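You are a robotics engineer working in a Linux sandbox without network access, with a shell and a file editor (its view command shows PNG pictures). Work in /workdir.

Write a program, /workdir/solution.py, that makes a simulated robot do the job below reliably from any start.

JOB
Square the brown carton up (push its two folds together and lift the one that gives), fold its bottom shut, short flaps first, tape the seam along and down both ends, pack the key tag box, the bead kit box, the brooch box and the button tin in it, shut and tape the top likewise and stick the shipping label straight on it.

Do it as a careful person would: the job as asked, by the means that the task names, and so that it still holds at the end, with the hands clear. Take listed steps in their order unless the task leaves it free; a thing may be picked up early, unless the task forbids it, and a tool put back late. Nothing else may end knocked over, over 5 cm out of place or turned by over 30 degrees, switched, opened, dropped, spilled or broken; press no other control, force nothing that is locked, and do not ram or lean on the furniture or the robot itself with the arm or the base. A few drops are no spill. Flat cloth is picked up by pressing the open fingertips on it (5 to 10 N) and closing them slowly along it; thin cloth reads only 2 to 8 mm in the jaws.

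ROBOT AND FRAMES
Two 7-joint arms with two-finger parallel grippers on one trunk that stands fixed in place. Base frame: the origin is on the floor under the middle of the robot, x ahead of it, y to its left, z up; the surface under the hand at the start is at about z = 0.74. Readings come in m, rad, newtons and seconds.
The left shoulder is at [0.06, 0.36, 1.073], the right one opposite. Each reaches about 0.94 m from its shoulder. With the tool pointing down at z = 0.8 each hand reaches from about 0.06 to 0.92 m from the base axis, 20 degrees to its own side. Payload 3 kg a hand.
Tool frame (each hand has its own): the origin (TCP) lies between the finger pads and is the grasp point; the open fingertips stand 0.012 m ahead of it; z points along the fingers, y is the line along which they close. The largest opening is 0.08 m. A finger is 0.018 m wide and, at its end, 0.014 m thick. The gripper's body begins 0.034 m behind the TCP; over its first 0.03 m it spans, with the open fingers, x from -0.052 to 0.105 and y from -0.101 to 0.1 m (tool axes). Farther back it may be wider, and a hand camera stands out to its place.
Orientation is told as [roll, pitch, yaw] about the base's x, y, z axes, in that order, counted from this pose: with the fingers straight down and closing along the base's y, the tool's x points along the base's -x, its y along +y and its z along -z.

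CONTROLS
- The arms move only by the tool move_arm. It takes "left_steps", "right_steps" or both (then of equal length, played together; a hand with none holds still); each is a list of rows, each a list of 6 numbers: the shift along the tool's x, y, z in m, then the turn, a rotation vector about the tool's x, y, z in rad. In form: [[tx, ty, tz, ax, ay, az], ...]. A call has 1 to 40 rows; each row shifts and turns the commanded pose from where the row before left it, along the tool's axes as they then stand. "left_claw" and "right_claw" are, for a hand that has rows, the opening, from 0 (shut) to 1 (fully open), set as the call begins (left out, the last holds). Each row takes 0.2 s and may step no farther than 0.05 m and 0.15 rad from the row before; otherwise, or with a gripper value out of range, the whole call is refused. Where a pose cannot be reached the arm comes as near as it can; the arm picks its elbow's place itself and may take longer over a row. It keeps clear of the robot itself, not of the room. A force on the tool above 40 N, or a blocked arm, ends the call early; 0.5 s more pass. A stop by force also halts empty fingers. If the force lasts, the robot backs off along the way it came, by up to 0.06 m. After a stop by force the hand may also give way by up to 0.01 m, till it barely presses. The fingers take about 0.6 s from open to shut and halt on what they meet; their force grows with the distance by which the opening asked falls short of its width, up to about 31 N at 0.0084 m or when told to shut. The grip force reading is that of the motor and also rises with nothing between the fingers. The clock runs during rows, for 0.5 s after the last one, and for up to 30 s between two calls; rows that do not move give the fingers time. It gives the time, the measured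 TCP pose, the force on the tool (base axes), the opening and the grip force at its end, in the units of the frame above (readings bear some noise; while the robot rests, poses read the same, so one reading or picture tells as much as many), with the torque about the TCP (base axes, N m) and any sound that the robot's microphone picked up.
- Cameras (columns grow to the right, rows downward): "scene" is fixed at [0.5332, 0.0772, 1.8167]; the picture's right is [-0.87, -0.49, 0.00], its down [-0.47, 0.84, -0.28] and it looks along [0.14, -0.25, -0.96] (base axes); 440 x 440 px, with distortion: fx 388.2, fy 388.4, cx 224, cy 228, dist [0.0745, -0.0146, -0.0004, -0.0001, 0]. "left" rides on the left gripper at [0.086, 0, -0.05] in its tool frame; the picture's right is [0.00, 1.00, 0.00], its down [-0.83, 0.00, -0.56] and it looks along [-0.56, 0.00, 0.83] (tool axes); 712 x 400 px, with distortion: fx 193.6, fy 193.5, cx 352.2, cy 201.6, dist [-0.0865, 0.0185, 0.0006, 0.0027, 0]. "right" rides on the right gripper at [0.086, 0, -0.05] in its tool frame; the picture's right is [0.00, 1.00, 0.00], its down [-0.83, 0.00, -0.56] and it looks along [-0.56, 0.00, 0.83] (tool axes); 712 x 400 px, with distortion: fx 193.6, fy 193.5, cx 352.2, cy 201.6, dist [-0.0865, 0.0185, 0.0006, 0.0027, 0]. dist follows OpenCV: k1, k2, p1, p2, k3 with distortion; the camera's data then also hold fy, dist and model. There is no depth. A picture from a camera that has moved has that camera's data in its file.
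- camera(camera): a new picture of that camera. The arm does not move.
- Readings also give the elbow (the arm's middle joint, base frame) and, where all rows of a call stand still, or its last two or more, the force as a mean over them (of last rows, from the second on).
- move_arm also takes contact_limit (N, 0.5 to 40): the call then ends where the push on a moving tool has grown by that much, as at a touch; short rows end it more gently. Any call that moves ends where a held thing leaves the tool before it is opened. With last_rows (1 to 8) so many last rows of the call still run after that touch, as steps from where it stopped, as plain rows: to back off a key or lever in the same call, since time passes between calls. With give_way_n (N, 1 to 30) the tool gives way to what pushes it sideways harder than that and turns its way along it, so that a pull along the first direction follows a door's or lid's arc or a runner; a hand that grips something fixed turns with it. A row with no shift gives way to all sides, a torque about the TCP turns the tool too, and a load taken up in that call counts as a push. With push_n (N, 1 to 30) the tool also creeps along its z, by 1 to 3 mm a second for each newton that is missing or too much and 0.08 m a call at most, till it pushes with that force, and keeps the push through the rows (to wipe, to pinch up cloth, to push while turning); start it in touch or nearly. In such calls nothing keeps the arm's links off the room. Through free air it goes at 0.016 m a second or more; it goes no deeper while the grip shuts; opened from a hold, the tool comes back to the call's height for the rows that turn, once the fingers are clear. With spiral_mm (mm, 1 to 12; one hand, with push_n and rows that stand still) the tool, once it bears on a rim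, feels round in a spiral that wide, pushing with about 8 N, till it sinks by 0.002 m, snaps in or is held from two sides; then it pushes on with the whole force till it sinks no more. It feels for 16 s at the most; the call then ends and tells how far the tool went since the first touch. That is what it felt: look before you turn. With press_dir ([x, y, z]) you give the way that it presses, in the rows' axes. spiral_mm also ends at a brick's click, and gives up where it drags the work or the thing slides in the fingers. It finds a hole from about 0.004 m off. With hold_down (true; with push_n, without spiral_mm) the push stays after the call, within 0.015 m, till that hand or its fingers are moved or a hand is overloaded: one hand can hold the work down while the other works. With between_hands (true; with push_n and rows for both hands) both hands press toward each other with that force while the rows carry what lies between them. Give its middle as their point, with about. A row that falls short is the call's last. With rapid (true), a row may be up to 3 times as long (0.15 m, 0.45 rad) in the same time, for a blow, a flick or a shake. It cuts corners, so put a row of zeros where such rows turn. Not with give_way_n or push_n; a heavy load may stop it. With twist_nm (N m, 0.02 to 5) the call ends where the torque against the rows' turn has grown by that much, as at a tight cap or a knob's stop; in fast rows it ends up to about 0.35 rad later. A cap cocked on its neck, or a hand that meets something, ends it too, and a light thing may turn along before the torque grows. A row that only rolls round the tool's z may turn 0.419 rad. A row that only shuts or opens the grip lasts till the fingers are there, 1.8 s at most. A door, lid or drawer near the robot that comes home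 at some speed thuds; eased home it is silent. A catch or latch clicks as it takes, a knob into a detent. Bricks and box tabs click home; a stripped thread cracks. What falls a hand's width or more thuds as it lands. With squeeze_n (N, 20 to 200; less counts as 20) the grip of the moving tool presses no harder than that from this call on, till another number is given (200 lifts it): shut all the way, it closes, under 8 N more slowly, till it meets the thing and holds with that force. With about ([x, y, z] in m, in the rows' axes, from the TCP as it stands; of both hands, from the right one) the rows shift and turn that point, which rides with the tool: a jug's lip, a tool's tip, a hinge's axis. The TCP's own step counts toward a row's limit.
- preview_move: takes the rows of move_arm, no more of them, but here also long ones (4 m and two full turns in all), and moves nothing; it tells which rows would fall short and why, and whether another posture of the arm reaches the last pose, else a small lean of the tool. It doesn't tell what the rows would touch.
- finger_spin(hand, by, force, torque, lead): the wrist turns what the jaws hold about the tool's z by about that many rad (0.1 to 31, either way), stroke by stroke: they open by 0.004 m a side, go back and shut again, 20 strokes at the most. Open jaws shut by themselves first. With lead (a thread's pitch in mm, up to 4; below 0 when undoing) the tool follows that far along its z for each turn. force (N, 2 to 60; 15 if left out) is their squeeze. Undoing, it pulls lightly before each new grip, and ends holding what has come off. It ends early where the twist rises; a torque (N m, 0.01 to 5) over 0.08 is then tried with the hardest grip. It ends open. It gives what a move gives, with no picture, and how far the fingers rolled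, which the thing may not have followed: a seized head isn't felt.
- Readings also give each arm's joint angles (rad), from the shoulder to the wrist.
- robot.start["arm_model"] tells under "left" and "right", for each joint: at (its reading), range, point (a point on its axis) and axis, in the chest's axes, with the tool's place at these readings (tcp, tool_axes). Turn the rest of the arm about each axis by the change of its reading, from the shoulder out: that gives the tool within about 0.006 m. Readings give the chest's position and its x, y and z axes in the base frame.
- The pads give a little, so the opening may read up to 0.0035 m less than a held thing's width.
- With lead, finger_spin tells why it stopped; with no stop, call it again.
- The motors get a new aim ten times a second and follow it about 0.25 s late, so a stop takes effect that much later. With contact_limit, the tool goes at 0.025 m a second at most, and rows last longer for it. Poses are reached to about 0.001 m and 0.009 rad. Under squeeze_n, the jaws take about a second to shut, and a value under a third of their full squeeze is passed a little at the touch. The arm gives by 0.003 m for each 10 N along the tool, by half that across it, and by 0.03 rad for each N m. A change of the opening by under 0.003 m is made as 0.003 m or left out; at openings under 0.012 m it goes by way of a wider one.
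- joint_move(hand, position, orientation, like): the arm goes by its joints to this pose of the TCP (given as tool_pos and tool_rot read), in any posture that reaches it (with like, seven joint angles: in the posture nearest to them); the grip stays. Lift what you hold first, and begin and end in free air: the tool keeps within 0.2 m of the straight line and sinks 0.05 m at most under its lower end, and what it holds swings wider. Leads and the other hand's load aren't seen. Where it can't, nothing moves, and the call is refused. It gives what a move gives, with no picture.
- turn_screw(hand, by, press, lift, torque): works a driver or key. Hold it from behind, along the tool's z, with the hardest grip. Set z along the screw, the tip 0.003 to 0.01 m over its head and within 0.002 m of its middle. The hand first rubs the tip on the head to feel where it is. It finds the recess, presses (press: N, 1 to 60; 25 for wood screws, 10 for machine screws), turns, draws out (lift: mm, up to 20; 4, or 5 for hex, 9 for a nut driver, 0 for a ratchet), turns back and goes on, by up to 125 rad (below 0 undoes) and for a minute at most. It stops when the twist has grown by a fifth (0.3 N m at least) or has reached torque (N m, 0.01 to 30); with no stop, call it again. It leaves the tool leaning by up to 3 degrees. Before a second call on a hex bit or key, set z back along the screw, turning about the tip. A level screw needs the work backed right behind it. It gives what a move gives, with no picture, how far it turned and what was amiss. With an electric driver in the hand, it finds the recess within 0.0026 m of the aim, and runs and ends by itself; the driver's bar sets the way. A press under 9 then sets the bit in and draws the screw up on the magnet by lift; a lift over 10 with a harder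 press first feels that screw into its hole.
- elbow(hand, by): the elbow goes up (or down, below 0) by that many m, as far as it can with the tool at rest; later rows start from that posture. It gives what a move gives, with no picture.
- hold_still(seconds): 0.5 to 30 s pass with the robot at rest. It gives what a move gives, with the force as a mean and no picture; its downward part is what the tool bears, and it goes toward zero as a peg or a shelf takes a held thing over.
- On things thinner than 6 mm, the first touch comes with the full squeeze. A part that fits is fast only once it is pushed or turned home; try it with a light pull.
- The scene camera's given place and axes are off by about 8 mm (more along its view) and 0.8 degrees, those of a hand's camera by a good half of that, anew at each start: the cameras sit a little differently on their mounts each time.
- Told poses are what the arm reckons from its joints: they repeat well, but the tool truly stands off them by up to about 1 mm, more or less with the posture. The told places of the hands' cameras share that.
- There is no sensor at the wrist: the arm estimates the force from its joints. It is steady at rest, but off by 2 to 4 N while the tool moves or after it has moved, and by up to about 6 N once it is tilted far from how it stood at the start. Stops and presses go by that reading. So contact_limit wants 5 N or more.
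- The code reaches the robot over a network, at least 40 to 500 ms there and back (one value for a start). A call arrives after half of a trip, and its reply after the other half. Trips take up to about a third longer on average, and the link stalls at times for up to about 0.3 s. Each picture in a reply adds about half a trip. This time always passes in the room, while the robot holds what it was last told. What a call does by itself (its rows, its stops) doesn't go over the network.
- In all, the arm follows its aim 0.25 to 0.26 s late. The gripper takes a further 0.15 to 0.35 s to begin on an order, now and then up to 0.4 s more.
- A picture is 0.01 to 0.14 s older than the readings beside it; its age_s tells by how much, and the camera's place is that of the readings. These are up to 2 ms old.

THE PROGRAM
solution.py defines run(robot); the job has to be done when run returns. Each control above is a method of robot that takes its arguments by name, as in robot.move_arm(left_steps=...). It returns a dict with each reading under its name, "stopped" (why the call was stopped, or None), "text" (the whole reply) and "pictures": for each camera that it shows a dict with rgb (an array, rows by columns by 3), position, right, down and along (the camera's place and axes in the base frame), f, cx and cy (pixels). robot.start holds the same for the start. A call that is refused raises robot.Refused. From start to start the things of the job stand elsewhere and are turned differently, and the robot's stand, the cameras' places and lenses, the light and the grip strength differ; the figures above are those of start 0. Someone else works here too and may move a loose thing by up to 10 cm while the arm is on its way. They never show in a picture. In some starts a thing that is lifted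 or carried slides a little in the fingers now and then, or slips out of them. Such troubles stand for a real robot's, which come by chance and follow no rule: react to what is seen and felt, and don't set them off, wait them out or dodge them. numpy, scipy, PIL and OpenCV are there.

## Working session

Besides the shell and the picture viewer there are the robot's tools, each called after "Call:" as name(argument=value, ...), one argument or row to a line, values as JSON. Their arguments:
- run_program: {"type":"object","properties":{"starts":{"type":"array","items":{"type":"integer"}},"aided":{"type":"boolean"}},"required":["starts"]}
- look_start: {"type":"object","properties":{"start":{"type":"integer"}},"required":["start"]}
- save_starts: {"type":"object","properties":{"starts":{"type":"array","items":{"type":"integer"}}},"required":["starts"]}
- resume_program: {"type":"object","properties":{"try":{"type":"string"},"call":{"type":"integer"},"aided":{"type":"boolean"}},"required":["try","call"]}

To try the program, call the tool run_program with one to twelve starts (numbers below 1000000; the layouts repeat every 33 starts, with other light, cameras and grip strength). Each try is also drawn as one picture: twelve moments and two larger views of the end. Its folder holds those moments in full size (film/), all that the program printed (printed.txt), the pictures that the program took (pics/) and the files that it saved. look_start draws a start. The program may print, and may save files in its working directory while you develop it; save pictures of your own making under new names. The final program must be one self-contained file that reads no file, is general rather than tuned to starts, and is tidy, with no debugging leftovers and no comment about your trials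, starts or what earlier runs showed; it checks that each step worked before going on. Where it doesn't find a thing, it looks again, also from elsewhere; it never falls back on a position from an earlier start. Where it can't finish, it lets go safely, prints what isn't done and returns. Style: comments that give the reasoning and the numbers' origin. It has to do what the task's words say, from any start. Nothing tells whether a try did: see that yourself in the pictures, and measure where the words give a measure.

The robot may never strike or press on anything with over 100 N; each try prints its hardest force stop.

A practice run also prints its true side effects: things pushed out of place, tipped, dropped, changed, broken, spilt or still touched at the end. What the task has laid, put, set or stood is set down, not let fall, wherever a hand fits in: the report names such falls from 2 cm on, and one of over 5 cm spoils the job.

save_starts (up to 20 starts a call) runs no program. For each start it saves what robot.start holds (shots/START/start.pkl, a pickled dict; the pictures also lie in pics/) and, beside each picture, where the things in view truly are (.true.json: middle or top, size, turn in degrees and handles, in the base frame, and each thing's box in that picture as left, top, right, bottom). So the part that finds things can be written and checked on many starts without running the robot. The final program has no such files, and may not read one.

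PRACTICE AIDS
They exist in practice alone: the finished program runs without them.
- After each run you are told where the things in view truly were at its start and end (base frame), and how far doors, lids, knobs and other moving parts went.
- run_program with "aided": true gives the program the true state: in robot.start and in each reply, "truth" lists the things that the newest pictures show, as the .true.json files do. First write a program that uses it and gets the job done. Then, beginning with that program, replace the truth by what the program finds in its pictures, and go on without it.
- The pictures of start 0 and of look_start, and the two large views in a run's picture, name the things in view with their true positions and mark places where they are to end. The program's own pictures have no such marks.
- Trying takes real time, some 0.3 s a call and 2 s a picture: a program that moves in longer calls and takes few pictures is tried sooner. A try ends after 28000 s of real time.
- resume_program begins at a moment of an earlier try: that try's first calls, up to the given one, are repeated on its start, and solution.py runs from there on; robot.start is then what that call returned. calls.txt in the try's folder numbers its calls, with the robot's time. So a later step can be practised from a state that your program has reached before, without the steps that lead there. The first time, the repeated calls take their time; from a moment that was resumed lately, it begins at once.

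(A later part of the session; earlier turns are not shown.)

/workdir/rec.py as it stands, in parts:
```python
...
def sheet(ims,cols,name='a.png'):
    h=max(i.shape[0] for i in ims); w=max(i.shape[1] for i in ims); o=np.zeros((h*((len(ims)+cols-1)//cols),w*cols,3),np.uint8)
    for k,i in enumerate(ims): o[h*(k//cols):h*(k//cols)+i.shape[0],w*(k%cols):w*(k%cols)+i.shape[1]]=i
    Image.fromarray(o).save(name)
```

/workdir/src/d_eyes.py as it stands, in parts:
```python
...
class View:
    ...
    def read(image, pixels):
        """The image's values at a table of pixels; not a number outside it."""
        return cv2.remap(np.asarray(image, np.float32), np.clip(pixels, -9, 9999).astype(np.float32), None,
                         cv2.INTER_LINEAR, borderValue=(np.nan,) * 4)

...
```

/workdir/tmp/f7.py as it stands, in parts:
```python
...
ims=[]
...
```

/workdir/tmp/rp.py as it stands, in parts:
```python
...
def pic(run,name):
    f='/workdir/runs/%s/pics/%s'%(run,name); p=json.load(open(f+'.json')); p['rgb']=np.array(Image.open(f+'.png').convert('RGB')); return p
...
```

```bash
cd /workdir; cat src/c_poses.py; cat src/a_geom.py
```

```text
# ---------------------------------------------------------------- the things, and how the hands meet them
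# The flat carton's frame lies on the table under its middle: x runs from the fold that gives when it
# is lifted to the other fold, y toward the top flaps. The box's frame lies in its middle: x runs
# along the seam toward the right hand, z toward the flaps that are up. Sizes are the things' own.

LEN, WID, HGT, FLAP, CARD = 0.22, 0.15, 0.101, 0.075, 0.0035
END, SIDE, TOP = LEN / 2 + CARD, WID / 2 + CARD, HGT / 2 + CARD     # outer faces, from the box's middle
ON_FLAPS, ON_BOTTOM = TABLE + FLAP + HGT / 2, TABLE + 0.052         # heights of the standing box's middle
FLAPS = {'right': (1, 0), 'left': (-1, 0), 'far': (0, 1), 'near': (0, -1)}      # outward, in the box's frame
WORK_YAW, TAPE_YAW, LABEL_YAW = -87, -53, -38       # headings of the seam at which the arms have most freedom
# Each of the goods has its colour and its half sizes; the fingers close along its y.
GOODS = {'bead kit box': ('purple', vec(0.0425, 0.024, 0.017)), 'brooch box': ('pink', vec(0.025, 0.03, 0.016)),
         'key tag box': ('green', vec(0.045, 0.0225, 0.014)), 'button tin': ('yellow', vec(0.0255, 0.0255, 0.014))}
LABEL, LABEL_HEIGHT = vec(0.057, 0.038), TABLE + 0.075      # its half sizes, and where it lies on the feeder
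LABEL_GOAL, SLANTS = pose((0, -0.033, TOP)), (0, -12, 12, -25)      # on one long flap, as the leaflet shows it
SPIN_RANGE, DRAG_RANGE = (-124, -30), (-105, -45)      # headings that the line between the hands may have
DRAG_REACH = 0.125                      # half of the distance at which upright hands leave each other room
TIP = vec(-0.009, 0, 0.012)             # the fingertips' edge on the side away from the camera
FINGERTIP = vec(0, 0, 0.012)
OUTWARD = {'left': -1, 'right': 1}      # each hand's side, along the carton's x


def together(stages):
    """Turns a list of poses for both hands into a path for each hand."""
    return {hand: [stage[hand] for stage in stages] for hand in stages[0]}


def rolled(frame, angle):
    return frame @ pose(rotation=turn((1, 0, 0), angle))


def leaning(lean, camera):
    """The fingers down and by `lean` toward the level direction `camera`, on which side the camera is."""
    return axes(vec(*camera, 0) * sind(lean) - UP * cosd(lean), vec(*camera, 0) * cosd(lean) + UP * sind(lean))


def drag_pose(hand, frame, height):
    """Shut fingertips `height` over the flat carton, on their side of the frame."""
    end = OUTWARD[hand]
    return frame @ placed((end * DRAG_REACH, 0, 2 * CARD + height), leaning(0, (end, 0)), FINGERTIP)


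def fold_poses(flat, angle, press, rise=0., down=0.):
    """The hands on the two folds when the tube is open by `angle` and its lower wall rises by `rise`
    toward the left. They press `press` into the folds, and the right hand `down` along its wall."""
    span = LEN + 0.002
    foot = vec(span / 2 - WID / 2 * cosd(min(angle, 90)), 0, CARD)      # keeps the tube's middle in place
    wall = vec(cosd(angle - rise), 0, sind(angle - rise))
    left_fold = foot + span * vec(-cosd(rise), 0, sind(rise))
    right_fold = foot + (WID - down) * wall
    # The left hand leans back before the rising wall, but keeps its camera higher than the goods. In the
    # end the wall lies against the hand's body, 0.043 m beside and 0.057 m behind the fingertips.
    back = np.clip(angle - 50, 0, 20)
    height = 0.018 * sind(back) + np.interp(angle, (45, 70), (0, 0.012))
    slope = cosd(angle) / sind(angle) if angle > 45 else 1.
    body = (height + 0.043 * sind(back) + 0.057 * cosd(back)) * slope - 0.043 * cosd(back) + 0.057 * sind(back)
    left = left_fold + vec(press - CARD * sind(angle) + min(height * slope, body), 0, height - CARD)
    # The right hand leans over the tube and hooks its fingers round the fold, to push it down as well.
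    over = np.interp(angle, (35, 75), (0, 44))
    lap = np.interp(angle, (40, 70), (CARD, 0.009))
    right = right_fold + vec(CARD * sind(angle) - press, 0, 0.6 * CARD * sind(over))
    return {'left': flat @ placed(left, leaning(-back, (-1, 0)), TIP),
            'right': flat @ placed(right, leaning(over, (1, 0)), TIP - (0, 0, lap))}


def clamp_pose(hand, box, along, press, near):
    """A hand with its open fingertips end-on against its end wall, `along` from the middle toward the box's z,
    where its camera is. Set across the wall's width, the four fingertips also hold the tube square. They
    slip if they lean much, so the wrist is only 10 degrees higher and `near` degrees nearer to the robot."""
    end, camera = OUTWARD[hand], box[:3, 2]
    lean = camera @ (10 * UP + near * np.cross(box[:3, 0], UP))
    # At 0.04 m from the middle, the hand's body clears the table while the box lies on its side.
    point = at(box, (end * (END - press + 0.009 * abs(sind(lean))), 0.04, along))
    return placed(point, axes(-end * cosd(lean) * box[:3, 0] - sind(lean) * camera, camera), FINGERTIP)


def roll_paths(hand, box, goal, along):
    """A hand's ways of clamping the box, taking it up, round its seam by a quarter turn and down to `goal`."""
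    high = TABLE + np.hypot(SIDE, HGT / 2 + FLAP) + 0.025
    first, last = raised(box, high - box[2, 3]), raised(goal, high - goal[2, 3])
    way = [box] + [blend(first, last, share) for share in sweep(0, 1, 1 / 9)] + [goal]
    return [[clamp_pose(hand, box, along, -0.025, near)] + [clamp_pose(hand, T, along, 0.006, near) for T in way]
            + [clamp_pose(hand, goal, along, -0.02, near)] for near in (-8, 0, 8)]


def on_flap(flap, angle, radius):
    """The point of the box that lies `radius` from a flap's crease when that is folded in by `angle`."""
    outward = vec(*FLAPS[flap], 0)
    crease = outward * (END - CARD / 2, SIDE - CARD / 2, 0) + UP * HGT / 2
    return crease + radius * (UP * cosd(angle) - outward * sind(angle))


def flap_pose(box, flap, angle, radius=FLAP + 0.0005, beside=0.):
    """The right hand's fingertips on the outside of a flap that is folded by `angle`: `radius` from its crease
    and then `beside` outward. They press down by 0.003 m, which is 8 N and keeps the light box in place."""
    outward = vec(*FLAPS[flap], 0)
    face = outward * cosd(angle) + UP * sind(angle)
    point = on_flap(flap, angle, radius) + face * CARD / 2 + outward * beside - UP * 0.003
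    if outward[0]:
        # Leaning so, the hand with its camera fits between the upright long flaps down to 0.02 m under the rim.
        return box @ placed(point + (0, 0.013, -CARD), leaning(24, (0, 1)), TIP)
    # A lean lifts the camera over the far flap, which is folded first.
    return box @ placed(point, leaning(15 if flap == 'near' else 0, (0, 1)), FINGERTIP)


def brace_pose(box, height):
    """The right hand's open fingertips `height` over the edge of the upright right flap, leaning out of the way."""
    return box @ placed(on_flap('right', 0, FLAP + height), leaning(-22, (1, 0)), FINGERTIP)


def opening_pose(box, angle):
    """The left hand's fingertips as they draw the near flap outward to `angle` (below 0): first by its edge,
    pressing on it, and farther round with their own edge on its inner face."""
    radius = np.interp(angle, (-115, -85, -50, 0), (0.068, 0.07, FLAP - 0.002, FLAP + 0.0005))
    lift = 0.009 * max(0., -cosd(angle) / sind(-angle)) if angle < -90 else 0.
    return box @ placed(on_flap('near', angle, radius) + (-0.062, 0, lift - 0.003), leaning(0, (0, -1)), FINGERTIP)


def raising_paths(box, rest, yaw):
    """The left hand's ways up with the near flap, from the angle at which that rests, and back. The fingers lean
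    so that they can get under it."""
    def outside(angle, radius=0.064):
        return box @ placed(on_flap('near', angle, radius), turn(UP, yaw) @ leaning(-30, (0, -1)), FINGERTIP)
    under = outside(rest - 30, 0.11)
    return ([raised(under, 0.12), under] + [outside(angle) for angle in sweep(rest - 30, 10, 10)],
            [outside(angle) for angle in sweep(10, -40, 10)] + [outside(-40, 0.13)])


def spin_pose(hand, frame, reach):
    """A hand with its open fingers against the wall that lies `reach` to its side of the frame. Only their
    flat sides grip, so the right hand stands upright; the left one leans out, to leave the wrists room."""
    end = OUTWARD[hand]
    lean, roll, depth = (2, 8, 0.022) if hand == 'right' else (-25, 0, 0.03)
    return frame @ placed((end * reach, 0, TOP - depth), turn((1, 0, 0), roll) @ leaning(lean, (end, 0)), TIP)


def hold_pose(box, height):
    """The left hand with one finger on each long flap, leaning away from where the gun comes."""
    return box @ placed((-0.09, 0, TOP + height), leaning(45, (1, 0)), TIP)


# The gun's frame lies in its middle: x from the handle to the roller, z up while it lies on the table.
# It is taken next to the roll, where the roller has the least leverage on the grip.
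GUN_GRIP = pose((-0.04, -0.0165, 0), leaning(28, (1, 0)))
ROLLER, ROLLER_RADIUS, GUN_MIDDLE = vec(0.141, -0.05, 0), 0.012, 0.029
ROLL, ROLL_RADIUS, HANDLE = vec(0.038, 0.007, 0), 0.055, vec(-0.0865, -0.0165, 0)


def gun_pose(box, x, z, lean):
    """The gun with its roller's rim x beyond the box's end and z over its top, and its handle `lean` ahead."""
    rotation = axes((0, -1, 0), (sind(lean), 0, -cosd(lean)))
    return box @ placed((END + ROLLER_RADIUS + x, 0, TOP + ROLLER_RADIUS + z), rotation, ROLLER)


def gun_grips():
    """Grips on the handle from its four sides and on the roll's faces, as far as they keep the hand off the gun.
    The plate on the gun's underside reaches back to x = -0.042, and only fingers from above pass beside it."""
    grips = [rolled(pose((x, HANDLE[1], 0)), side) @ pose(0.003 * UP, leaning(lean, (1, 0)))
             for x, side in ((-0.045, 0), (-0.07, 0), (-0.07, 90), (-0.07, 180), (-0.07, 270))
             for lean in (-20, 0, 28, 50)]
    rims = [level(*ROLL, way) for way in range(0, 360, 20)]
    grips += [rim @ pose((-0.036, 0, 0), axes((1, 0, 0), (0, 1, 0))) for rim in rims]
    return [grip for plain in grips for grip in (plain, plain @ level(0, 0, 0, 180))
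            if clearance(gun_points(np.eye(4)), hand_boxes([grip])) > -0.005]


def laying_poses(home, spare):
    """The gun flat at home, or tipped up from there round the roll's rim and round the roller, for a hand that holds
    it from another side: tipped by less than 65 degrees, it sinks flat. One that lies upside down is first stood on
    its edge at the spare place, or at least laid there with its handle where the arm gets at it best."""
    leans = [(home, roll) for roll in (-40, -52, 40, 52)] + [(spare @ level(0, 0, 0, yaw), -85) for yaw in (-45, 0, 45)]
    tipped = [frame @ about(ROLLER, (0, 1, 0), pitch) @ about((0, -0.06 * np.sign(roll), -GUN_MIDDLE), (1, 0, 0), roll)
              for frame, roll in leans for pitch in (0, 15, 30)]
    upside_down = rolled(spare @ level(0, 0, 0, 180), 180)
    return [home, upside_down] + [raised(gun, TABLE - gun_points(gun)[:, 2].min()) for gun in tipped]


def tape_way(box):
    """The gun's way: down beside the end wall, up it, round the corner without touching it, along the seam
    to beyond its middle, and up till the tape parts. The leans keep the roll off the box and the table."""
    return [gun_pose(box, *stage) for stage in (
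        (0.04, 0.07, -56), (0.012, -0.064, -56), (0.006, -0.012, -56), (0, 0.01, -35), (-0.024, 0.008, -10),
        (-0.14, 0, -10), (-0.095, 0.11, -20))]


def packing_pose(box, y, height):
    """Where one of the goods lies across the box, with its middle at that y and that height over the table."""
    return box @ level(0, y, TABLE + height - box[2, 3], 90)


def pinch_pose(frame, x, z, pitch, slant):
    """Shut fingertips, one over the other, at x and z of a label's frame (x runs toward the end that isn't held).
    Their pads slope down by `pitch`. Turning them in their own plane, by `slant`, doesn't bend the label."""
    ahead = vec(cosd(pitch), 0, -sind(pitch)) * cosd(slant) + (0, sind(slant), 0)
    return frame @ placed((x, 0, z), axes(ahead, (0, 1, 0)), FINGERTIP)


def peel_path(label, slant):
    """The lower finger goes under the end that the feeder holds out, and lifts it. The fingers shut at the fifth
    pose, where their pads line up with the place at which the label bends, 0.038 m from its end. Then it is drawn
    up. The pitch lets the hand's body clear the table."""
    return [pinch_pose(label, x, z, 42, slant) for x, z in (
        (-0.09, 0.13), (-0.09, 0.05), (-0.06, 0.013), (-0.038, 0.01), (-0.034, 0.015), (-0.02, 0.06), (-0.02, 0.14))]


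def lay_path(goal, slant):
    """The label hangs at 50 degrees. Its free end is set down first, and the rest follows on an arc round it.
    The last two poses take the fingers away."""
    arc = [(LABEL[0] - 0.096 * cosd(angle), 0.096 * sind(angle), 42) for angle in (50, 42, 34, 26)]
    path = [pinch_pose(goal, *stage, slant)
            for stage in arc + [(-0.034, 0.028, 48), (-0.036, 0.019, 55), (-0.07, 0.02, 55), (-0.15, 0.1, 55)]]
    return [raised(path[0], 0.06), raised(path[0], 0.01)] + path


def rub_pose(frame, x, z, lean=20):
    """The right hand's open fingertips across a label that lies at that frame. Leaning by 20 degrees, its camera
    clears the box; it takes 30 degrees to stay off the left hand while that holds the label."""
    return frame @ placed((x, 0, z), leaning(-lean, (1, 0)), (0.009, 0, 0.012))


def grasp_pose(half, spin, offset, depth, lean=0., tilt=0.):
    """The left hand on one of the goods, in its frame: `offset` from its middle toward the camera, with the
    fingertips `depth` under its top."""
    rotation = turn((1, 0, 0), tilt) @ leaning(lean, (-1, 0))
    return level(0, 0, 0, spin) @ pose((-offset, 0, half[2] + FINGERTIP[2] - depth), rotation)


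def raking_path(top, lean, camera, way):
    """Fingertips that come down on a thing's top and draw it along by `way`. A hand that leans by 40 degrees
    reaches 0.13 m farther than an upright one."""
    touch = placed(top, leaning(lean, camera), TIP)
    return [shifted(touch, 0.06 * UP + way / 2), raised(touch, 0.02), raised(touch, 0.005), shifted(touch, way)]


def view_pose(target, azimuth, distance=0.42, lean=20):
    """A hand whose camera looks at the target from that far, toward `azimuth`. The target is 12 degrees over
    the picture's middle, where the fingers don't hide it."""
    ahead = vec(cosd(azimuth), sind(azimuth), 0)
    eye = target - distance * (ahead * sind(lean + 22) - UP * cosd(lean + 22))
    return placed(eye, leaning(-lean, -ahead[:2]), (0.086, 0, -0.05))


def hand_points(opening):
    """Points on the outside of fingers, body, camera and wrist, in the tool's frame."""
    fingers = [(x, side * (opening / 2 + y), z) for x in (-0.01, 0.01) for side in (-1, 1)
               for y, z in ((0, 0.012), (0.014, 0.012), (0.02, -0.01), (0.026, -0.03))]
    body = [(x, y, z) for x, z in ((-0.032, -0.034), (0.032, -0.034), (-0.032, -0.1), (0.032, -0.1))
            for y in sweep(-0.1, 0.1, 0.025)]
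    camera = [(x, y, z) for x, z in ((-0.052, -0.045), (0.065, -0.056), (0.101, -0.056), (0.11, -0.075))
              for y in (-0.025, 0, 0.025)]
    wrist = [(0.05 * cosd(a), 0.05 * sind(a), z) for a in range(0, 360, 45) for z in (-0.13, -0.19, -0.25)]
    return np.array(fingers + body + camera + wrist)


def hand_boxes(tools):
    """Body, camera and wrist of a hand at these poses, with the 0.01 m that the robot keeps its arms apart."""
    return [(T @ pose((x, 0, z)), half) for T in tools for x, z, half in (
        (0, -0.067, (0.045, 0.11, 0.045)), (0.05, -0.075, (0.07, 0.035, 0.035)), (0, -0.18, (0.06, 0.06, 0.09)))]


def clearance(points, things):
    """How far the points keep from things that are given as boxes, by their frames and half sizes."""
    return min([1] + [np.min((np.abs(at(inv(frame), points)) - half).max(-1)) for frame, half in things])


def work_points():
    """Points of hands and carton where they come near the table, for work at the origin."""
    flat, upright, low = (level(0, 0, z, WORK_YAW) for z in (TABLE, ON_FLAPS, ON_BOTTOM))
    lying = rolled(raised(flat, SIDE), 90)
    tools = [T for angle in (0, 45, 90) for T in fold_poses(flat, angle, -0.012).values()]
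    for hand in HANDS:
        tools += [clamp_pose(hand, box, along, press, 0) for press in (-0.025, 0.006) for box, along in
                  ((lying, 0.035), (lying, -0.02), (rolled(upright, 180), -0.02), (low, 0.035))]
        tools += [spin_pose(hand, level(0, 0, ON_BOTTOM, yaw), END + 0.025) for yaw in sweep(*SPIN_RANGE, 15)]
    return np.vstack([at(T, hand_points(0.04)) for T in tools] + [flat_points(flat)]
                     + [drum(flat, 0, np.hypot(END, SIDE) + 0.01, 0.001)])


def gun_points(gun):
    return np.vstack(gun_shape(gun) + [block(gun, HANDLE, (half, 0.011, 0.014)) for half in (0.013, 0.04)])


def flat_points(flat):
    return at(flat, [(x, y, 0.005) for x in sweep(-0.187, 0.187, 0.04) for y in sweep(-0.126, 0.126, 0.04)])
"""Squares up a flat carton, folds and tapes its bottom, packs the four goods, folds and tapes its top and labels it.

The things are found by fitting their shapes to the pictures of the hands' cameras. Every path is rehearsed on a
model of the arm, and every step is checked by sight or feel; one that has failed is tried again from what is seen.
"""
from contextlib import suppress
from functools import partial
from itertools import count, product

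import cv2
import numpy as np
from scipy import ndimage
from scipy.spatial.transform import Rotation

# ---------------------------------------------------------------- geometry
# Poses are 4 x 4 matrices, lengths are in metres and angles in degrees unless said otherwise.

UP = np.array([0., 0., 1.])
TABLE = 0.74


class Trouble(Exception):
    """A step did not work and cannot be made good."""


class Slipped(Trouble):
    """What a hand held has left it, or was not there to be taken."""


class Hindered(Trouble):
    """A hand has stopped short of its aim without touching anything, as it does before the other arm."""


def vec(*values):
    return np.array(values, float)


def unit(v):
    return np.asarray(v, float) / np.linalg.norm(v)


def sind(angle):
    return np.sin(np.radians(angle))


def cosd(angle):
    return np.cos(np.radians(angle))


def heading(v):
    return np.degrees(np.arctan2(v[1], v[0]))


def wrap(angle, period=360):
    return (angle + period / 2) % period - period / 2


def turn(axis, angle):
    return Rotation.from_rotvec(unit(axis) * np.radians(angle)).as_matrix()


def pose(place=(0, 0, 0), rotation=np.eye(3)):
    T = np.eye(4)
    T[:3, :3], T[:3, 3] = rotation, place
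    return T


def level(x, y, z, yaw):
    return pose((x, y, z), turn(UP, yaw))


def inv(T):
    return pose(-T[:3, :3].T @ T[:3, 3], T[:3, :3].T)


def at(T, points):
    return np.asarray(points, float) @ T[:3, :3].T + T[:3, 3]


def shifted(T, offset):
    return pose(T[:3, 3] + offset, T[:3, :3])


def raised(T, height):
    return shifted(T, UP * height)


def backed(T, distance):
    """The tool pose T drawn back along its fingers."""
    return T @ pose((0, 0, -distance))


def axes(z, x):
    """The rotation with that z axis whose x axis lies as near to x as it can."""
    z = unit(z)
    x = unit(np.asarray(x, float) - np.dot(x, z) * z)
    return np.column_stack([x, np.cross(z, x), z])


def placed(point, rotation, local):
    """The pose with that rotation which brings its own point `local` to `point`."""
    return pose(np.asarray(point, float) - rotation @ np.asarray(local, float), rotation)


def about(point, axis, angle):
    return placed(point, turn(axis, angle), point)


def angle_between(A, B):
    return np.degrees(np.arccos(np.clip((np.trace(A[:3, :3].T @ B[:3, :3]) - 1) / 2, -1, 1)))


def distance(A, B):
    return np.linalg.norm(A[:3, 3] - B[:3, 3])


def blend(A, B, share):
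    spin = Rotation.from_matrix(A[:3, :3].T @ B[:3, :3]).as_rotvec()
    return pose(A[:3, 3] + share * (B[:3, 3] - A[:3, 3]),
                A[:3, :3] @ Rotation.from_rotvec(spin * share).as_matrix())


def pieces(A, B, step, spin):
    return max(1, int(np.ceil(max(distance(A, B) / step, angle_between(A, B) / spin) - 1e-3)))


def densify(path, step=0.02, spin=4):
    dense = [path[0]]
    for A, B in zip(path, path[1:]):
        n = pieces(A, B, step, spin)
        dense += [blend(A, B, (i + 1) / n) for i in range(n)]
    return dense


def sweep(first, last, step):
    """Values from first to last, both included, no farther apart than step."""
    return np.linspace(first, last, max(1, int(np.ceil(abs(last - first) / step - 1e-6))) + 1)
```

```bash
cd /workdir; cat src/b_arm.py; cat tmp/gX.py; ls -d tries/151* runs/151* 2>/dev/null; cat tmp/rp.py | head -50
```

```text
# ---------------------------------------------------------------- the arms
# The rows of move_arm are followed by the least joint motion, so where the joints end up depends on
# the posture that a path is begun in. Paths are therefore rehearsed on this model of the arm (link
# lengths and ranges as in robot.start["arm_model"], the ranges less 0.035 rad that the arm keeps off).

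HANDS = ('left', 'right')
DOWN = np.diag([-1., 1., -1.])          # the tool's axes at orientation [0, 0, 0]
JOINT_LOW = vec(-2.862, -1.728, -2.862, 0.105, -2.862, -0.576, -3.648)
JOINT_HIGH = vec(2.862, 1.728, 2.862, 3.037, 2.862, 3.124, 2.077)
SHOULDER = {'left': vec(0.06, 0.36, 1.073), 'right': vec(0.06, -0.36, 1.073)}
MIRROR = {'left': vec(-1, 1, -1, 1, -1, 1, -1), 'right': np.ones(7)}
LINKS = np.array([(0, 0, 0), (0, 0, 0), (0, 0, 0.316), (0.0825, 0, 0), (-0.0825, 0, 0.384), (0, 0, 0),
                  (-0.088, 0, 0.107)])
FLANGE = 0.1                            # from the last joint to the TCP
SAFE_HEIGHT = 1.1                       # a hand is clear of all that stands on the table from here up


def spins(k, angles):
    """Rotations about the coordinate axis k by an array of angles in rad."""
    i, j = (k + 1) % 3, (k + 2) % 3
    R = np.zeros(np.shape(angles) + (3, 3))
    R[..., k, k] = 1
    R[..., i, i] = R[..., j, j] = np.cos(angles)
    R[..., j, i] = np.sin(angles)
    R[..., i, j] = -np.sin(angles)
    return R


def chain(hand, Q):
    """For postures Q (n x 7): the tool's axes and place, and each joint's place and axis."""
    R, p = np.eye(3)[None], np.tile(SHOULDER[hand], (len(Q), 1))
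    places, directions = [], []
    for i in range(7):
        k = 1 if i % 2 else 2
        p = p + R @ LINKS[i]
        R = R @ spins(k, Q[:, i] * MIRROR[hand][i])
        places.append(p)
        directions.append(R[:, :, k] * MIRROR[hand][i])
    return R, p + R[:, :, 2] * FLANGE, np.stack(places, 1), np.stack(directions, 1)


def postures(hand, T, samples=48):
    """Postures that reach T: the last joint is sampled and the other six follow in closed form."""
    q7 = np.tile(np.linspace(JOINT_LOW[6], JOINT_HIGH[6], samples), 2)
    branch = np.repeat([1., -1.], samples)
    R6 = T[:3, :3] @ spins(2, -q7 * MIRROR[hand][6])
    reach = SHOULDER[hand] - T[:3, 3] + R6 @ (LINKS[6] + UP * FLANGE)
    upper, fore = LINKS[2] + LINKS[3], LINKS[4]
    a, b = np.linalg.norm(upper), np.linalg.norm(fore)
    with np.errstate(invalid='ignore'):
        q4 = (np.pi - np.arccos((a * a + b * b - (reach * reach).sum(1)) / (2 * a * b))
              + np.arctan2(upper[0], upper[2]) + np.arctan2(-fore[0], fore[2]))
        v4 = spins(1, -q4) @ -upper - fore
        v6 = np.einsum('nji,nj->ni', R6, reach)
        q6 = np.arctan2(-v6[:, 0], v6[:, 2]) + branch * np.arccos(v4[:, 2] / np.hypot(v6[:, 0], v6[:, 2]))
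    q6 = wrap(q6 - 1.3, 2 * np.pi) + 1.3
    u = np.einsum('nij,nj->ni', spins(1, q6), v6)
    q5 = wrap(np.arctan2(v4[:, 1], v4[:, 0]) - np.arctan2(u[:, 1], u[:, 0]), 2 * np.pi)
    S = R6 @ spins(1, -q6) @ spins(2, -q5) @ spins(1, -q4)
    Q = np.vstack([np.c_[np.arctan2(s * S[:, 1, 2], s * S[:, 0, 2]), s * np.arccos(np.clip(S[:, 2, 2], -1, 1)),
                         np.arctan2(s * S[:, 2, 1], -s * S[:, 2, 0]), q4, q5, q6, q7 * MIRROR[hand][6]]
                   for s in (1, -1)]) * MIRROR[hand]
    return Q[np.isfinite(Q).all(1)]


def freedom(hand, Q, avoid=()):
    """What is left of each range, in rad, and of the room round elbow and forearm (0.2 m count as 1 rad): the
    room to the trunk, to the table and to the boxes in `avoid`, each given by its frame and half sizes."""
    left = np.minimum(Q - JOINT_LOW, JOINT_HIGH - Q)
    left[:, 3] = np.minimum(left[:, 3], Q[:, 3] - 0.6)      # the arm is straight at 0.47 rad
    _, _, places, directions = chain(hand, Q)
    elbow, wrist = places[:, 3], places[:, 4]
    # The forearm is 0.05 m thick round these points; toward the wrist it is cranked to the inner side.
    forearm = np.array([wrist + MIRROR[hand][0] * (aside * directions[:, 5] - back * directions[:, 4])
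                        for back, aside in ((0, -0.02), (0, 0.08), (0.1, 0.07), (0.2, 0.04))])
    room = [np.hypot(*elbow[:, :2].T) - 0.2, elbow[:, 2] - 0.88, np.hypot(*wrist[:, :2].T) - 0.25,
            forearm[..., 2].min(0) - TABLE - 0.05]
    room += [np.linalg.norm(np.maximum(np.abs(at(inv(frame), forearm)) - half, 0), axis=2).min(0) - 0.05
             for frame, half in avoid]
    return np.c_[left, 5 * np.transpose(room)]


def follow(hand, Q, path, avoid=()):
    """Yields postures, joint places and freedoms along the path as the arm would go it from each of Q."""
    Q = np.array(Q, float).reshape(-1, 7)
    for T in densify(path):
        before = Q
        for _ in range(2):
            R, p, places, directions = chain(hand, Q)
            D = T[:3, :3] @ R.transpose(0, 2, 1)
            error = np.c_[T[:3, 3] - p, 0.15 * (D[:, 2, 1] - D[:, 1, 2]), 0.15 * (D[:, 0, 2] - D[:, 2, 0]),
                          0.15 * (D[:, 1, 0] - D[:, 0, 1])]
            J = np.concatenate([np.cross(directions, p[:, None] - places), 0.3 * directions], 2)
            Q = Q + (J @ np.linalg.solve(J.transpose(0, 2, 1) @ J + 2.5e-5 * np.eye(6), error[..., None]))[..., 0]
        # Near a singular posture the joints race or the tool falls behind; both count as lost freedom.
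        yield Q, places, np.c_[freedom(hand, Q, avoid), 2 * (0.5 - np.abs(Q - before).max(1)),
                               1 - 250 * np.linalg.norm(error, axis=1)]


def rehearse(hand, Q, path, avoid=()):
    """The least freedom along the path for each starting posture; below 0 the path is not followed."""
    return np.min([free.min(1) for _, _, free in follow(hand, Q, path, avoid)], 0)


def rated_postures(hand, path, avoid=()):
    """The postures that the path can be begun in, and the least freedom that it leaves each of them."""
    Q = postures(hand, path[0])
    Q = Q[freedom(hand, Q).min(1) > -0.1]
    if not len(Q):
        return Q, np.zeros(0)
    least = rehearse(hand, Q, path, avoid)
    # The arm won't keep to the rehearsal exactly, so the postures nearby must not do much worse.
    return Q, np.minimum(least, np.where(np.abs(Q[:, None] - Q).max(2) < 0.3, least + 0.4, 9).min(1))


class Arms:
    """Moves the hands along paths of absolute poses and keeps the newest readings."""

    def __init__(self, robot):
        self.robot, self.now, self.fixtures, self.sounds = robot, robot.start, [], ''
        self.aim = {hand: self.measured(hand) for hand in HANDS}

    def measured(self, hand):
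        tilt = Rotation.from_euler('xyz', self.now[hand + '_tool_rot']).as_matrix()
        return pose(self.now[hand + '_tool_pos'], tilt @ DOWN)

    def force(self, hand):
        return np.array(self.now[hand + '_contact_force'])

    def width(self, hand):
        return self.now[hand + '_width']

    def holds(self, hand):
        return self.now[hand + '_gripper_force'] > 10 and self.width(hand) > 0.015

    def joints(self, hand):
        return np.array(self.now[hand + '_joint angles'])

    def move(self, paths, step=0.04, spin=7, opening=None, dwell=0, **options):
        """Takes each hand of `paths` through its poses, in step with the other, in rows of at most `step`
        and `spin`. Returns whether a touch that was asked for ended the move."""
        paths = {hand: [path] if isinstance(path, np.ndarray) else path for hand, path in paths.items()}
        dense = {hand: [self.aim[hand]] for hand in paths}
        for goals in zip(*paths.values()):
            n = max(pieces(dense[hand][-1], goal, step, spin) for hand, goal in zip(paths, goals))
            for hand, goal in zip(paths, goals):
                begin = dense[hand][-1]
                dense[hand] += [blend(begin, goal, (i + 1) / n) for i in range(n)]
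        dense = {hand: path + [path[-1]] * dwell for hand, path in dense.items()}
        claws = {hand + '_claw': float(np.clip(gap / 0.08, 0, 1)) for hand, gap in (opening or {}).items()}
        for first in range(0, len(next(iter(dense.values()))) - 1, 40):
            part = {hand: path[first:first + 41] for hand, path in dense.items()}
            steps = {hand + '_steps': [self.row(A, B) for A, B in zip(path, path[1:])] for hand, path in part.items()}
            self.now = self.robot.move_arm(**steps, **claws, **options)
            claws = {}
            if self.arrive({hand: path[-1] for hand, path in part.items()}, 'contact_limit' in options):
                return True
        return False

    def arrive(self, goals, touch=False):
        """Takes note of how a move ended. Gives whether it was by a touch, and raises what else has stopped it."""
        stopped = self.now['stopped']
        # The arm gives 0.3 mm a newton; what lies beyond twice that was not reached.
        short = [hand for hand, T in goals.items() if angle_between(self.measured(hand), T) > 4
                 or distance(self.measured(hand), T) > 0.006 + np.linalg.norm(self.force(hand)) / 1500]
        self.aim.update({hand: self.measured(hand) if short else T for hand, T in goals.items()})
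        self.sounds += ''.join(line for line in self.now['text'].splitlines() if line.startswith('heard'))
        if stopped:     # a stop also takes the push off a hand that holds still
            self.aim = {hand: self.measured(hand) for hand in HANDS}
        if stopped and 'left the tool' in stopped:
            raise Slipped('what was held has left the hand')
        if stopped and not touch:
            raise Trouble(stopped)
        if short and not stopped:
            raise Hindered('the %s hand fell short' % short[0])
        return bool(stopped)

    @staticmethod
    def row(A, B):
        D = inv(A) @ B
        return [float(v) for v in (*D[:3, 3], *Rotation.from_matrix(D[:3, :3]).as_rotvec())]

    def grip(self, opening, **options):
        self.move({hand: self.aim[hand] for hand in opening}, opening=opening, **options)

    def swing(self, hand, T, posture):
        """Goes to T in the given posture, by the joints."""
        orientation = Rotation.from_matrix(T[:3, :3] @ DOWN).as_euler('xyz')
        try:
            self.now = self.robot.joint_move(hand=hand, position=T[:3, 3].tolist(), orientation=orientation.tolist(),
                                             like=posture.tolist())
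        except self.robot.Refused:
            raise Hindered('the %s arm finds no way' % hand)
        self.arrive({hand: T})

    @staticmethod
    def overhead(hand, T):
        """The pose from which T is come down on: at a safe height, and no farther out than is easily reached."""
        wrist = at(T, (0, 0, -0.2)) + UP * max(0., SAFE_HEIGHT - T[2, 3])
        out = (wrist - SHOULDER[hand]) * (1, 1, 0)
        excess = max(0., np.linalg.norm(out) - np.sqrt(max(0.68 ** 2 - (wrist[2] - SHOULDER[hand][2]) ** 2, 0.1)))
        return shifted(T, wrist - at(T, (0, 0, -0.2)) - excess * unit(out))

    def round_trip(self, hand, path):
        return [self.overhead(hand, path[0]), *path, self.overhead(hand, path[-1])]

    def ease(self, hand, path, avoid=()):
        """The freedom that a path leaves the arm at best."""
        return rated_postures(hand, self.round_trip(hand, path), [*self.fixtures, *avoid])[1].max(initial=-9)

    def easiest(self, hand, paths, avoid=(), enough=9):
        """The number of the first path that leaves the arm enough freedom, or of the one that leaves it most."""
        return int(np.argmax([min(self.ease(hand, path, avoid), enough) for path in paths]))

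    def ease_now(self, hand, path, avoid=()):
        """The freedom that a path leaves the arm if it is gone from the present posture."""
        return rehearse(hand, self.joints(hand), [self.aim[hand]] + path, [*self.fixtures, *avoid])[0]

    def swivel(self, hand, path):
        """Moves the elbow round, while the hand keeps its place, if that makes a hard path easier."""
        turned = self.joints(hand) + np.outer(sweep(-1, 1, 0.1), np.eye(7)[2])
        *_, (Q, _, _) = follow(hand, turned, [self.aim[hand]] * 6)
        least = rehearse(hand, Q, [self.aim[hand]] + path, self.fixtures)
        # A smaller change is safer, and so is a posture whose neighbours do well, too.
        merit = np.minimum(ndimage.minimum_filter1d(least, 3), 0.3) - 0.1 * np.abs(Q - self.joints(hand)).max(1)
        if self.ease_now(hand, path) < min(0.1, merit.max() - 0.05):
            with suppress(Hindered):
                self.swing(hand, self.aim[hand], Q[merit.argmax()])

    def rise(self, hand):
        """Takes a hand up out of the work. If a joint comes to its end on the way, a turn of the hand frees it."""
        with suppress(Hindered):
            self.move({hand: self.overhead(hand, self.aim[hand])})
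        if self.aim[hand][2, 3] < SAFE_HEIGHT - 0.04:
            goals = [self.overhead(hand, self.aim[hand] @ pose(rotation=turn(axis, angle)))
                     for angle in (-20, 20, -40, 40) for axis in np.eye(3)]
            self.move({hand: max(goals, key=lambda goal: self.ease_now(hand, [goal]))})

    def prepare(self, hand, path, avoid=()):
        """Brings a hand over the beginning of a path, in a posture that can go all of it and leave it again.
        The arm keeps its posture unless another one is clearly better, or unless it gets stuck on the way."""
        trip = self.round_trip(hand, path)
        direct = self.ease_now(hand, [self.overhead(hand, self.aim[hand])] + trip, avoid)
        best = -9 if direct > 0.45 else self.ease(hand, path, avoid)
        if direct > best - min(0.15, abs(best) / 4):
            with suppress(Hindered):
                self.move({hand: [self.overhead(hand, self.aim[hand]), trip[0]]})
                return
        Q, merits = rated_postures(hand, trip, [*self.fixtures, *avoid])
        if not len(Q):
            raise Hindered('the %s arm does not reach so far' % hand)
        self.rise(hand)
        for _ in range(3):      # the robot may find no way; then a posture that is almost as good has its turn
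            posture = Q[merits.argmax()]
            with suppress(Hindered):
                return self.swing(hand, trip[0], posture)
            merits = merits - abs(merits.max()) / 2 * (np.abs(Q - posture).max(1) < 1)
        raise Hindered('the %s arm finds no way' % hand)

    def prepare_all(self, paths, middle, avoid=()):
        """Prepares the hands in turn, first the one nearest to the middle, unless the other arm is in its way."""
        order = sorted(paths, key=lambda hand: np.linalg.norm(self.aim[hand][:2, 3] - middle))
        try:
            for hand in order:
                self.prepare(hand, paths[hand], avoid)
        except Hindered:
            for hand in order[::-1]:
                self.prepare(hand, paths[hand], avoid)


import os; os.environ['OMP_NUM_THREADS']=os.environ['OPENBLAS_NUM_THREADS']='1'
exec(open('/workdir/tmp/rp.py').read())
from PIL import ImageDraw
run=sys.argv[1]; job=surveyed(run); N=names(run); num=[int(n.split('_')[0]) for n in N]
print('home',np.round(job.gun[:3,3],3),heading(job.gun[:3,0]),'front',job.front,[ (np.round(at(F,(-.15,0,-.2)),2),h[1]) for F,h in job.leaflet])
i=10; trips=[]
while i<len(N)-2:
    if all('right' in n for n in N[i:i+3]) and num[i+2]-num[i]<16 and num[i]-num[i-1]>1: trips.append(N[i:i+3]); i+=3
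    else: i+=1
out={}
for t in trips[int(sys.argv[2]):int(sys.argv[3])]:
    F=find_fallen_gun([job.view(n) for n in t],job.table); out[t[0]]=F
    print(run,t,None if F is None else (np.round(F[:3,3],3),np.round(Rotation.from_matrix(F[:3,:3]).as_euler('ZYX',degrees=True))),flush=True)
    pickle.dump(out,open('/workdir/tmp/guns_%s.pkl'%run,'wb'))
print(len(trips))
runs/151_start119
runs/151_start120
runs/151_start121
runs/151_start122
runs/151_start123
runs/151_start124
runs/151_start125
runs/151_start126
runs/151_start127
runs/151_start128
exec(open('/workdir/rec.py').read())
def pic(run,name):
    f='/workdir/runs/%s/pics/%s'%(run,name); p=json.load(open(f+'.json')); p['rgb']=np.array(Image.open(f+'.png').convert('RGB')); return p
def names(run): return sorted((f.split('/')[-1][:-4] for f in glob.glob('/workdir/runs/%s/pics/*.png'%run) if 'scene' not in f),key=lambda n:int(n.split('_')[0]))
def surveyed(run):
    """a job after the survey of a clean run"""
    N=names(run); job=Job.__new__(Job); job.mounts={h:np.zeros(6) for h in HANDS}; job.half={n:h for n,(_,h) in GOODS.items()}
    job.views={h:View(h,pic(run,'000_'+h),job.mounts) for h in HANDS}; rest=iter(N[2:]); job.arms=type('A',(),{})()
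    job.view=lambda n:View(n.split('_')[1],pic(run,n),job.mounts,job.views[n.split('_')[1]].table)
    job.look=lambda poses:[job.view(next(rest)) for _ in poses]; job.survey(); return job
```

```bash
cd /workdir; for s in 127 126 120; do echo == $s; cat runs/151_start$s/printed.txt; done; sed -n '385,470p' runs/151_start127/calls.txt | cut -c1-260; ls runs/151_start127
```

```text
== 127
Trouble in taping the bottom: what was held has left the hand
Trouble in taping the bottom: the tape gun does not come back to its place
Trouble in taping the bottom: the tape gun does not come back to its place
Trouble in taping the bottom: stopped in row 5 (right hand): the force on the tool passed its limit at 40 N (the readings are from after the stop); the commanded pose is now the measured one
Trouble in taping the bottom: stopped in row 5 (right hand): the force on the tool passed its limit at 40 N (the readings are from after the stop); the commanded pose is now the measured one
Not done: taping the bottom, turning it over, packing, folding the top, taping the top, labelling.
== 126
Trouble in taping the bottom: what was held has left the hand
Trouble in taping the bottom: the right hand does not feel what it should press on
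Trouble in taping the bottom: the right hand fell short
Trouble in taping the bottom: the right hand fell short
Trouble in taping the bottom: the right hand fell short
Not done: taping the bottom, turning it over, packing, folding the top, taping the top, labelling.
== 120
Trouble in taping the top: what was held has left the hand
Trouble in taping the top: the tape gun does not come back to its place
Trouble in taping the top: stopped in row 5 (right hand): the force on the tool passed its limit at 40 N (the readings are from after the stop); the commanded pose is now the measured one
The carton is packed, taped and labelled.
385 891.8 s move_arm
386 897.0 s joint_move
387 897.9 s move_arm
388 898.1 s camera
389 899.1 s move_arm
390 902.4 s joint_move
391 903.5 s move_arm
392 903.7 s camera
393 905.5 s move_arm
394 907.7 s joint_move
395 909.8 s move_arm
396 910.1 s camera
397 942.2 s move_arm
398 946.0 s joint_move
399 950.3 s move_arm
400 951.4 s move_arm
401 952.7 s move_arm
402 954.1 s move_arm
403 955.4 s move_arm
404 956.7 s move_arm
405 958.0 s move_arm
406 962.8 s move_arm
407 964.7 s move_arm
408 970.5 s joint_move
409 972.4 s move_arm
410 972.6 s camera
411 975.3 s move_arm
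412 976.2 s move_arm
413 976.4 s camera
414 977.5 s move_arm
415 983.2 s joint_move
416 984.9 s move_arm
417 985.0 s camera
418 993.1 s move_arm
419 997.6 s joint_move
420 998.5 s move_arm
421 998.8 s camera
422 1001.5 s move_arm
423 1002.6 s move_arm
424 1002.8 s camera
425 1004.1 s move_arm
426 1007.3 s joint_move
427 1009.1 s move_arm
428 1009.3 s camera
429 1040.6 s move_arm
430 1044.7 s joint_move
431 1049.0 s move_arm
432 1050.2 s move_arm
433 1051.5 s move_arm
434 1052.8 s move_arm
435 1054.1 s move_arm
436 1055.5 s move_arm
437 1056.8 s move_arm
438 1058.1 s move_arm
439 1062.9 s move_arm
440 1064.6 s move_arm
441 1070.6 s joint_move
442 1072.3 s move_arm
443 1072.6 s camera
444 1075.3 s move_arm
445 1076.2 s move_arm
446 1076.5 s camera
447 1077.6 s move_arm
448 1082.8 s joint_move
449 1085.5 s move_arm
450 1085.7 s camera
451 1094.5 s move_arm
452 1099.6 s joint_move
453 1100.6 s move_arm
454 1100.8 s camera
455 1103.4 s move_arm
456 1104.5 s move_arm
457 1104.9 s camera
458 1106.2 s move_arm
459 1108.8 s joint_move
460 1110.8 s move_arm
461 1111.0 s camera
462 1143.0 s move_arm
463 1147.2 s joint_move
464 1151.5 s move_arm
465 1152.6 s move_arm
466 1154.0 s move_arm
467 1155.2 s move_arm
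468 1156.6 s move_arm
469 1157.9 s move_arm
470 1159.2 s move_arm
calls.txt
film
film.png
pics
printed.txt
solution.py
```

```bash
cd /workdir; cat > tmp/s1.py <<'E'
exec(open('/workdir/tmp/rp.py').read())
from PIL import ImageDraw
run=sys.argv[1]; ims=[]
for n in sys.argv[2:]:
    im=Image.fromarray(pic(run,n)['rgb']); ImageDraw.Draw(im).text((4,4),n,fill=(255,255,0)); ims.append(np.array(im))
sheet(ims,3,'/workdir/tmp/o.png')
E
ls runs/151_start127/pics | grep right.png | tr '\n' ' ' | cut -c1-3000; python3 tmp/s1.py 151_start127 394_right 397_right 401_right 427_right 430_right 435_right; cat tmp/g127.txt tmp/g126.txt; ps aux | grep gX | head; grep -n "def gun_shape" -A22 src/d_eyes.py
```

```text
000_right.png 007_right.png 016_right.png 023_right.png 092_right.png 102_right.png 108_right.png 131_right.png 147_right.png 158_right.png 171_right.png 181_right.png 193_right.png 203_right.png 213_right.png 228_right.png 234_right.png 252_right.png 287_right.png 293_right.png 309_right.png 324_right.png 340_right.png 354_right.png 387_right.png 394_right.png 397_right.png 401_right.png 405_right.png 408_right.png 412_right.png 427_right.png 430_right.png 435_right.png 439_right.png 443_right.png 447_right.png 462_right.png 465_right.png 469_right.png 474_right.png 477_right.png 481_right.png 497_right.png 500_right.png 504_right.png 508_right.png 512_right.png 516_right.png 532_right.png 535_right.png 539_right.png 543_right.png 546_right.png 550_right.png 566_right.png 569_right.png 573_right.png 589_right.png 592_right.png 596_right.png 600_right.png 603_right.png 608_right.png 622_right.png 625_right.png 629_right.png 646_right.png 652_right.png 655_right.png 659_right.png 663_right.png 668_right.png 672_right.png 688_right.png 692_right.png 696_right.png 712_right.png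 715_right.png 719_right.png 735_right.png 738_right.png 742_right.png 757_right.png 760_right.png 764_right.png 780_right.png 783_right.png 787_right.png 803_right.png 806_right.png 810_right.png 825_right.png 828_right.png 832_right.png 852_right.png 858_right.png 861_right.png 865_right.png 869_right.png 872_right.png 876_right.png 891_right.png 896_right.png 899_right.png 903_right.png 907_right.png 910_right.png 914_right.png 930_right.png 933_right.png 937_right.png 
home [ 0.809 -0.617  0.769] 30.595026147135048 front 0.515 []
151_start127 ['394_right', '397_right', '401_right'] (array([ 0.925, -0.427,  0.789]), array([154., -20., -93.]))
151_start127 ['405_right', '408_right', '412_right'] (array([ 0.926, -0.426,  0.789]), array([153., -20., -91.]))
151_start127 ['427_right', '430_right', '435_right'] (array([ 0.932, -0.429,  0.79 ]), array([150., -20., -94.]))
151_start127 ['439_right', '443_right', '447_right'] (array([ 0.933, -0.429,  0.79 ]), array([148., -19., -92.]))
151_start127 ['462_right', '465_right', '469_right'] (array([ 0.939, -0.434,  0.789]), array([146., -20., -93.]))
151_start127 ['474_right', '477_right', '481_right'] (array([ 0.94 , -0.434,  0.79 ]), array([145., -19., -92.]))
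151_start127 ['497_right', '500_right', '504_right'] (array([ 0.947, -0.439,  0.789]), array([144., -20., -93.]))
151_start127 ['508_right', '512_right', '516_right'] (array([ 0.947, -0.439,  0.79 ]), array([144., -20., -94.]))
151_start127 ['532_right', '535_right', '539_right'] (array([ 0.951, -0.461,  0.789]), array([141., -20., -92.]))
151_start127 ['543_right', '546_right', '550_right'] (array([ 0.95 , -0.461,  0.789]), array([140., -20., -93.]))
151_start127 ['566_right', '569_right', '573_right'] (array([ 0.948, -0.462,  0.789]), array([144., -20., -93.]))
151_start127 ['589_right', '592_right', '596_right'] (array([ 0.952, -0.452,  0.793]), array([153., -14., -91.]))
151_start127 ['600_right', '603_right', '608_right'] (array([ 0.952, -0.453,  0.794]), array([150., -12., -91.]))
151_start127 ['622_right', '625_right', '629_right'] (array([ 0.853, -0.516,  0.766]), array([109.,  -4., 178.]))
151_start127 ['652_right', '655_right', '659_right'] (array([ 0.759, -0.503,  0.767]), array([113.,  -3., 176.]))
151_start127 ['663_right', '668_right', '672_right'] (array([ 0.759, -0.502,  0.766]), array([114.,  -4., 178.]))
151_start127 ['688_right', '692_right', '696_right'] (array([ 0.81 , -0.592,  0.819]), array([-120.,   27.,  -88.]))
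151_start127 ['712_right', '715_right', '719_right'] (array([ 0.794, -0.529,  0.788]), array([-135.,  -20.,  -90.]))
151_start127 ['735_right', '738_right', '742_right'] (array([ 0.778, -0.546,  0.802]), array([-136.,    0.,  -90.]))
151_start127 ['757_right', '760_right', '764_right'] (array([ 0.805, -0.521,  0.79 ]), array([-136.,  -21.,  -91.]))
151_start127 ['780_right', '783_right', '787_right'] (array([ 0.8  , -0.526,  0.79 ]), array([-136.,  -21.,  -91.]))
151_start127 ['803_right', '806_right', '810_right'] (array([ 0.801, -0.527,  0.789]), array([-137.,  -21.,  -90.]))
151_start127 ['825_right', '828_right', '832_right'] (array([ 0.801, -0.526,  0.789]), array([-137.,  -21.,  -90.]))
151_start127 ['858_right', '861_right', '865_right'] (array([ 0.796, -0.531,  0.789]), array([-137.,  -21.,  -91.]))
151_start127 ['869_right', '872_right', '876_right'] (array([ 0.797, -0.53 ,  0.788]), array([-138.,  -20.,  -89.]))
151_start127 ['896_right', '899_right', '903_right'] (array([ 0.797, -0.531,  0.789]), array([-137.,  -20.,  -91.]))
151_start127 ['907_right', '910_right', '914_right'] (array([ 0.797, -0.53 ,  0.789]), array([-138.,  -21.,  -90.]))
151_start127 ['930_right', '933_right', '937_right'] (array([ 0.795, -0.529,  0.789]), array([-136.,  -21.,  -90.]))
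28
home [ 0.636 -0.42   0.769] 33.523631718046246 front 0.375 [(array([ 0.92, -0.05,  0.74]), np.float64(0.2100000000000002))]
151_start126 ['374_right', '378_right', '382_right'] (array([ 0.856, -0.324,  0.789]), array([167., -20., -93.]))
151_start126 ['385_right', '388_right', '392_right'] (array([ 0.857, -0.324,  0.788]), array([166., -20., -90.]))
151_start126 ['406_right', '410_right', '413_right'] (array([ 0.894, -0.316,  0.789]), array([164., -21., -91.]))
151_start126 ['418_right', '421_right', '425_right'] (array([ 0.895, -0.315,  0.789]), array([164., -20., -91.]))
151_start126 ['442_right', '445_right', '448_right'] (array([ 0.953, -0.303,  0.791]), array([171., -22., -92.]))
151_start126 ['452_right', '456_right', '460_right'] (array([ 0.953, -0.301,  0.789]), array([171., -20., -91.]))
12
agent    21568  0.0  0.0   4320  2648 ?        S    07:57   0:00 grep gX
51:def gun_shape(gun):
52-    """Handle, roll, the bright plate under them, and the roller with the tape that runs to it."""
53-    plate = ((-0.042, -0.032), (-0.042, 0.024), (0.068, 0.024), (0.15, -0.046), (0.145, -0.055))
54-    return [block(gun, HANDLE, (0.0665, 0.011, 0.014)), drum(gun, ROLL, ROLL_RADIUS, 0.025),
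55-            at(gun, [(x, y, z) for x, y in plate for z in (-0.029, -0.027)]),
56-            np.vstack([drum(gun, ROLLER, ROLLER_RADIUS, 0.027), block(gun, (0.05, -0.04, 0), (0, 0.005, 0.025))])]
57-
58-
59-class View:
60-    """A picture from a hand's camera."""
61-
62-    def __init__(self, hand, picture, mounts, table=None):
63-        self.hand, self.mounts, self.found = hand, mounts, {}
64-        self.told = pose(picture['position'], axes(picture['along'], picture['right']))
65-        self.focal, self.middle = vec(picture['f'], picture['fy']), vec(picture['cx'], picture['cy'])
66-        self.lens = picture['dist']
67-        logs = np.log(cv2.GaussianBlur(np.asarray(picture['rgb'], np.float32), (0, 0), 0.7) + 4)
68-        colours = np.dstack([logs[..., 0] - logs[..., 1], logs[..., 2] - logs[..., 1], logs.mean(2)])
69-        if table is None:
70-            # The table is the bluest of what fills much of the middle of the work area.
71-            seen = self.read(colours, self.pixels(np.insert(GRID[52:110, 50:250], 2, TABLE, 2))).reshape(-1, 3)
72-            seen = seen[np.isfinite(seen[:, 0])]
73-            table = np.median(seen[seen[:, 1] - seen[:, 0] > np.median(seen[:, 1] - seen[:, 0])], 0)
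```

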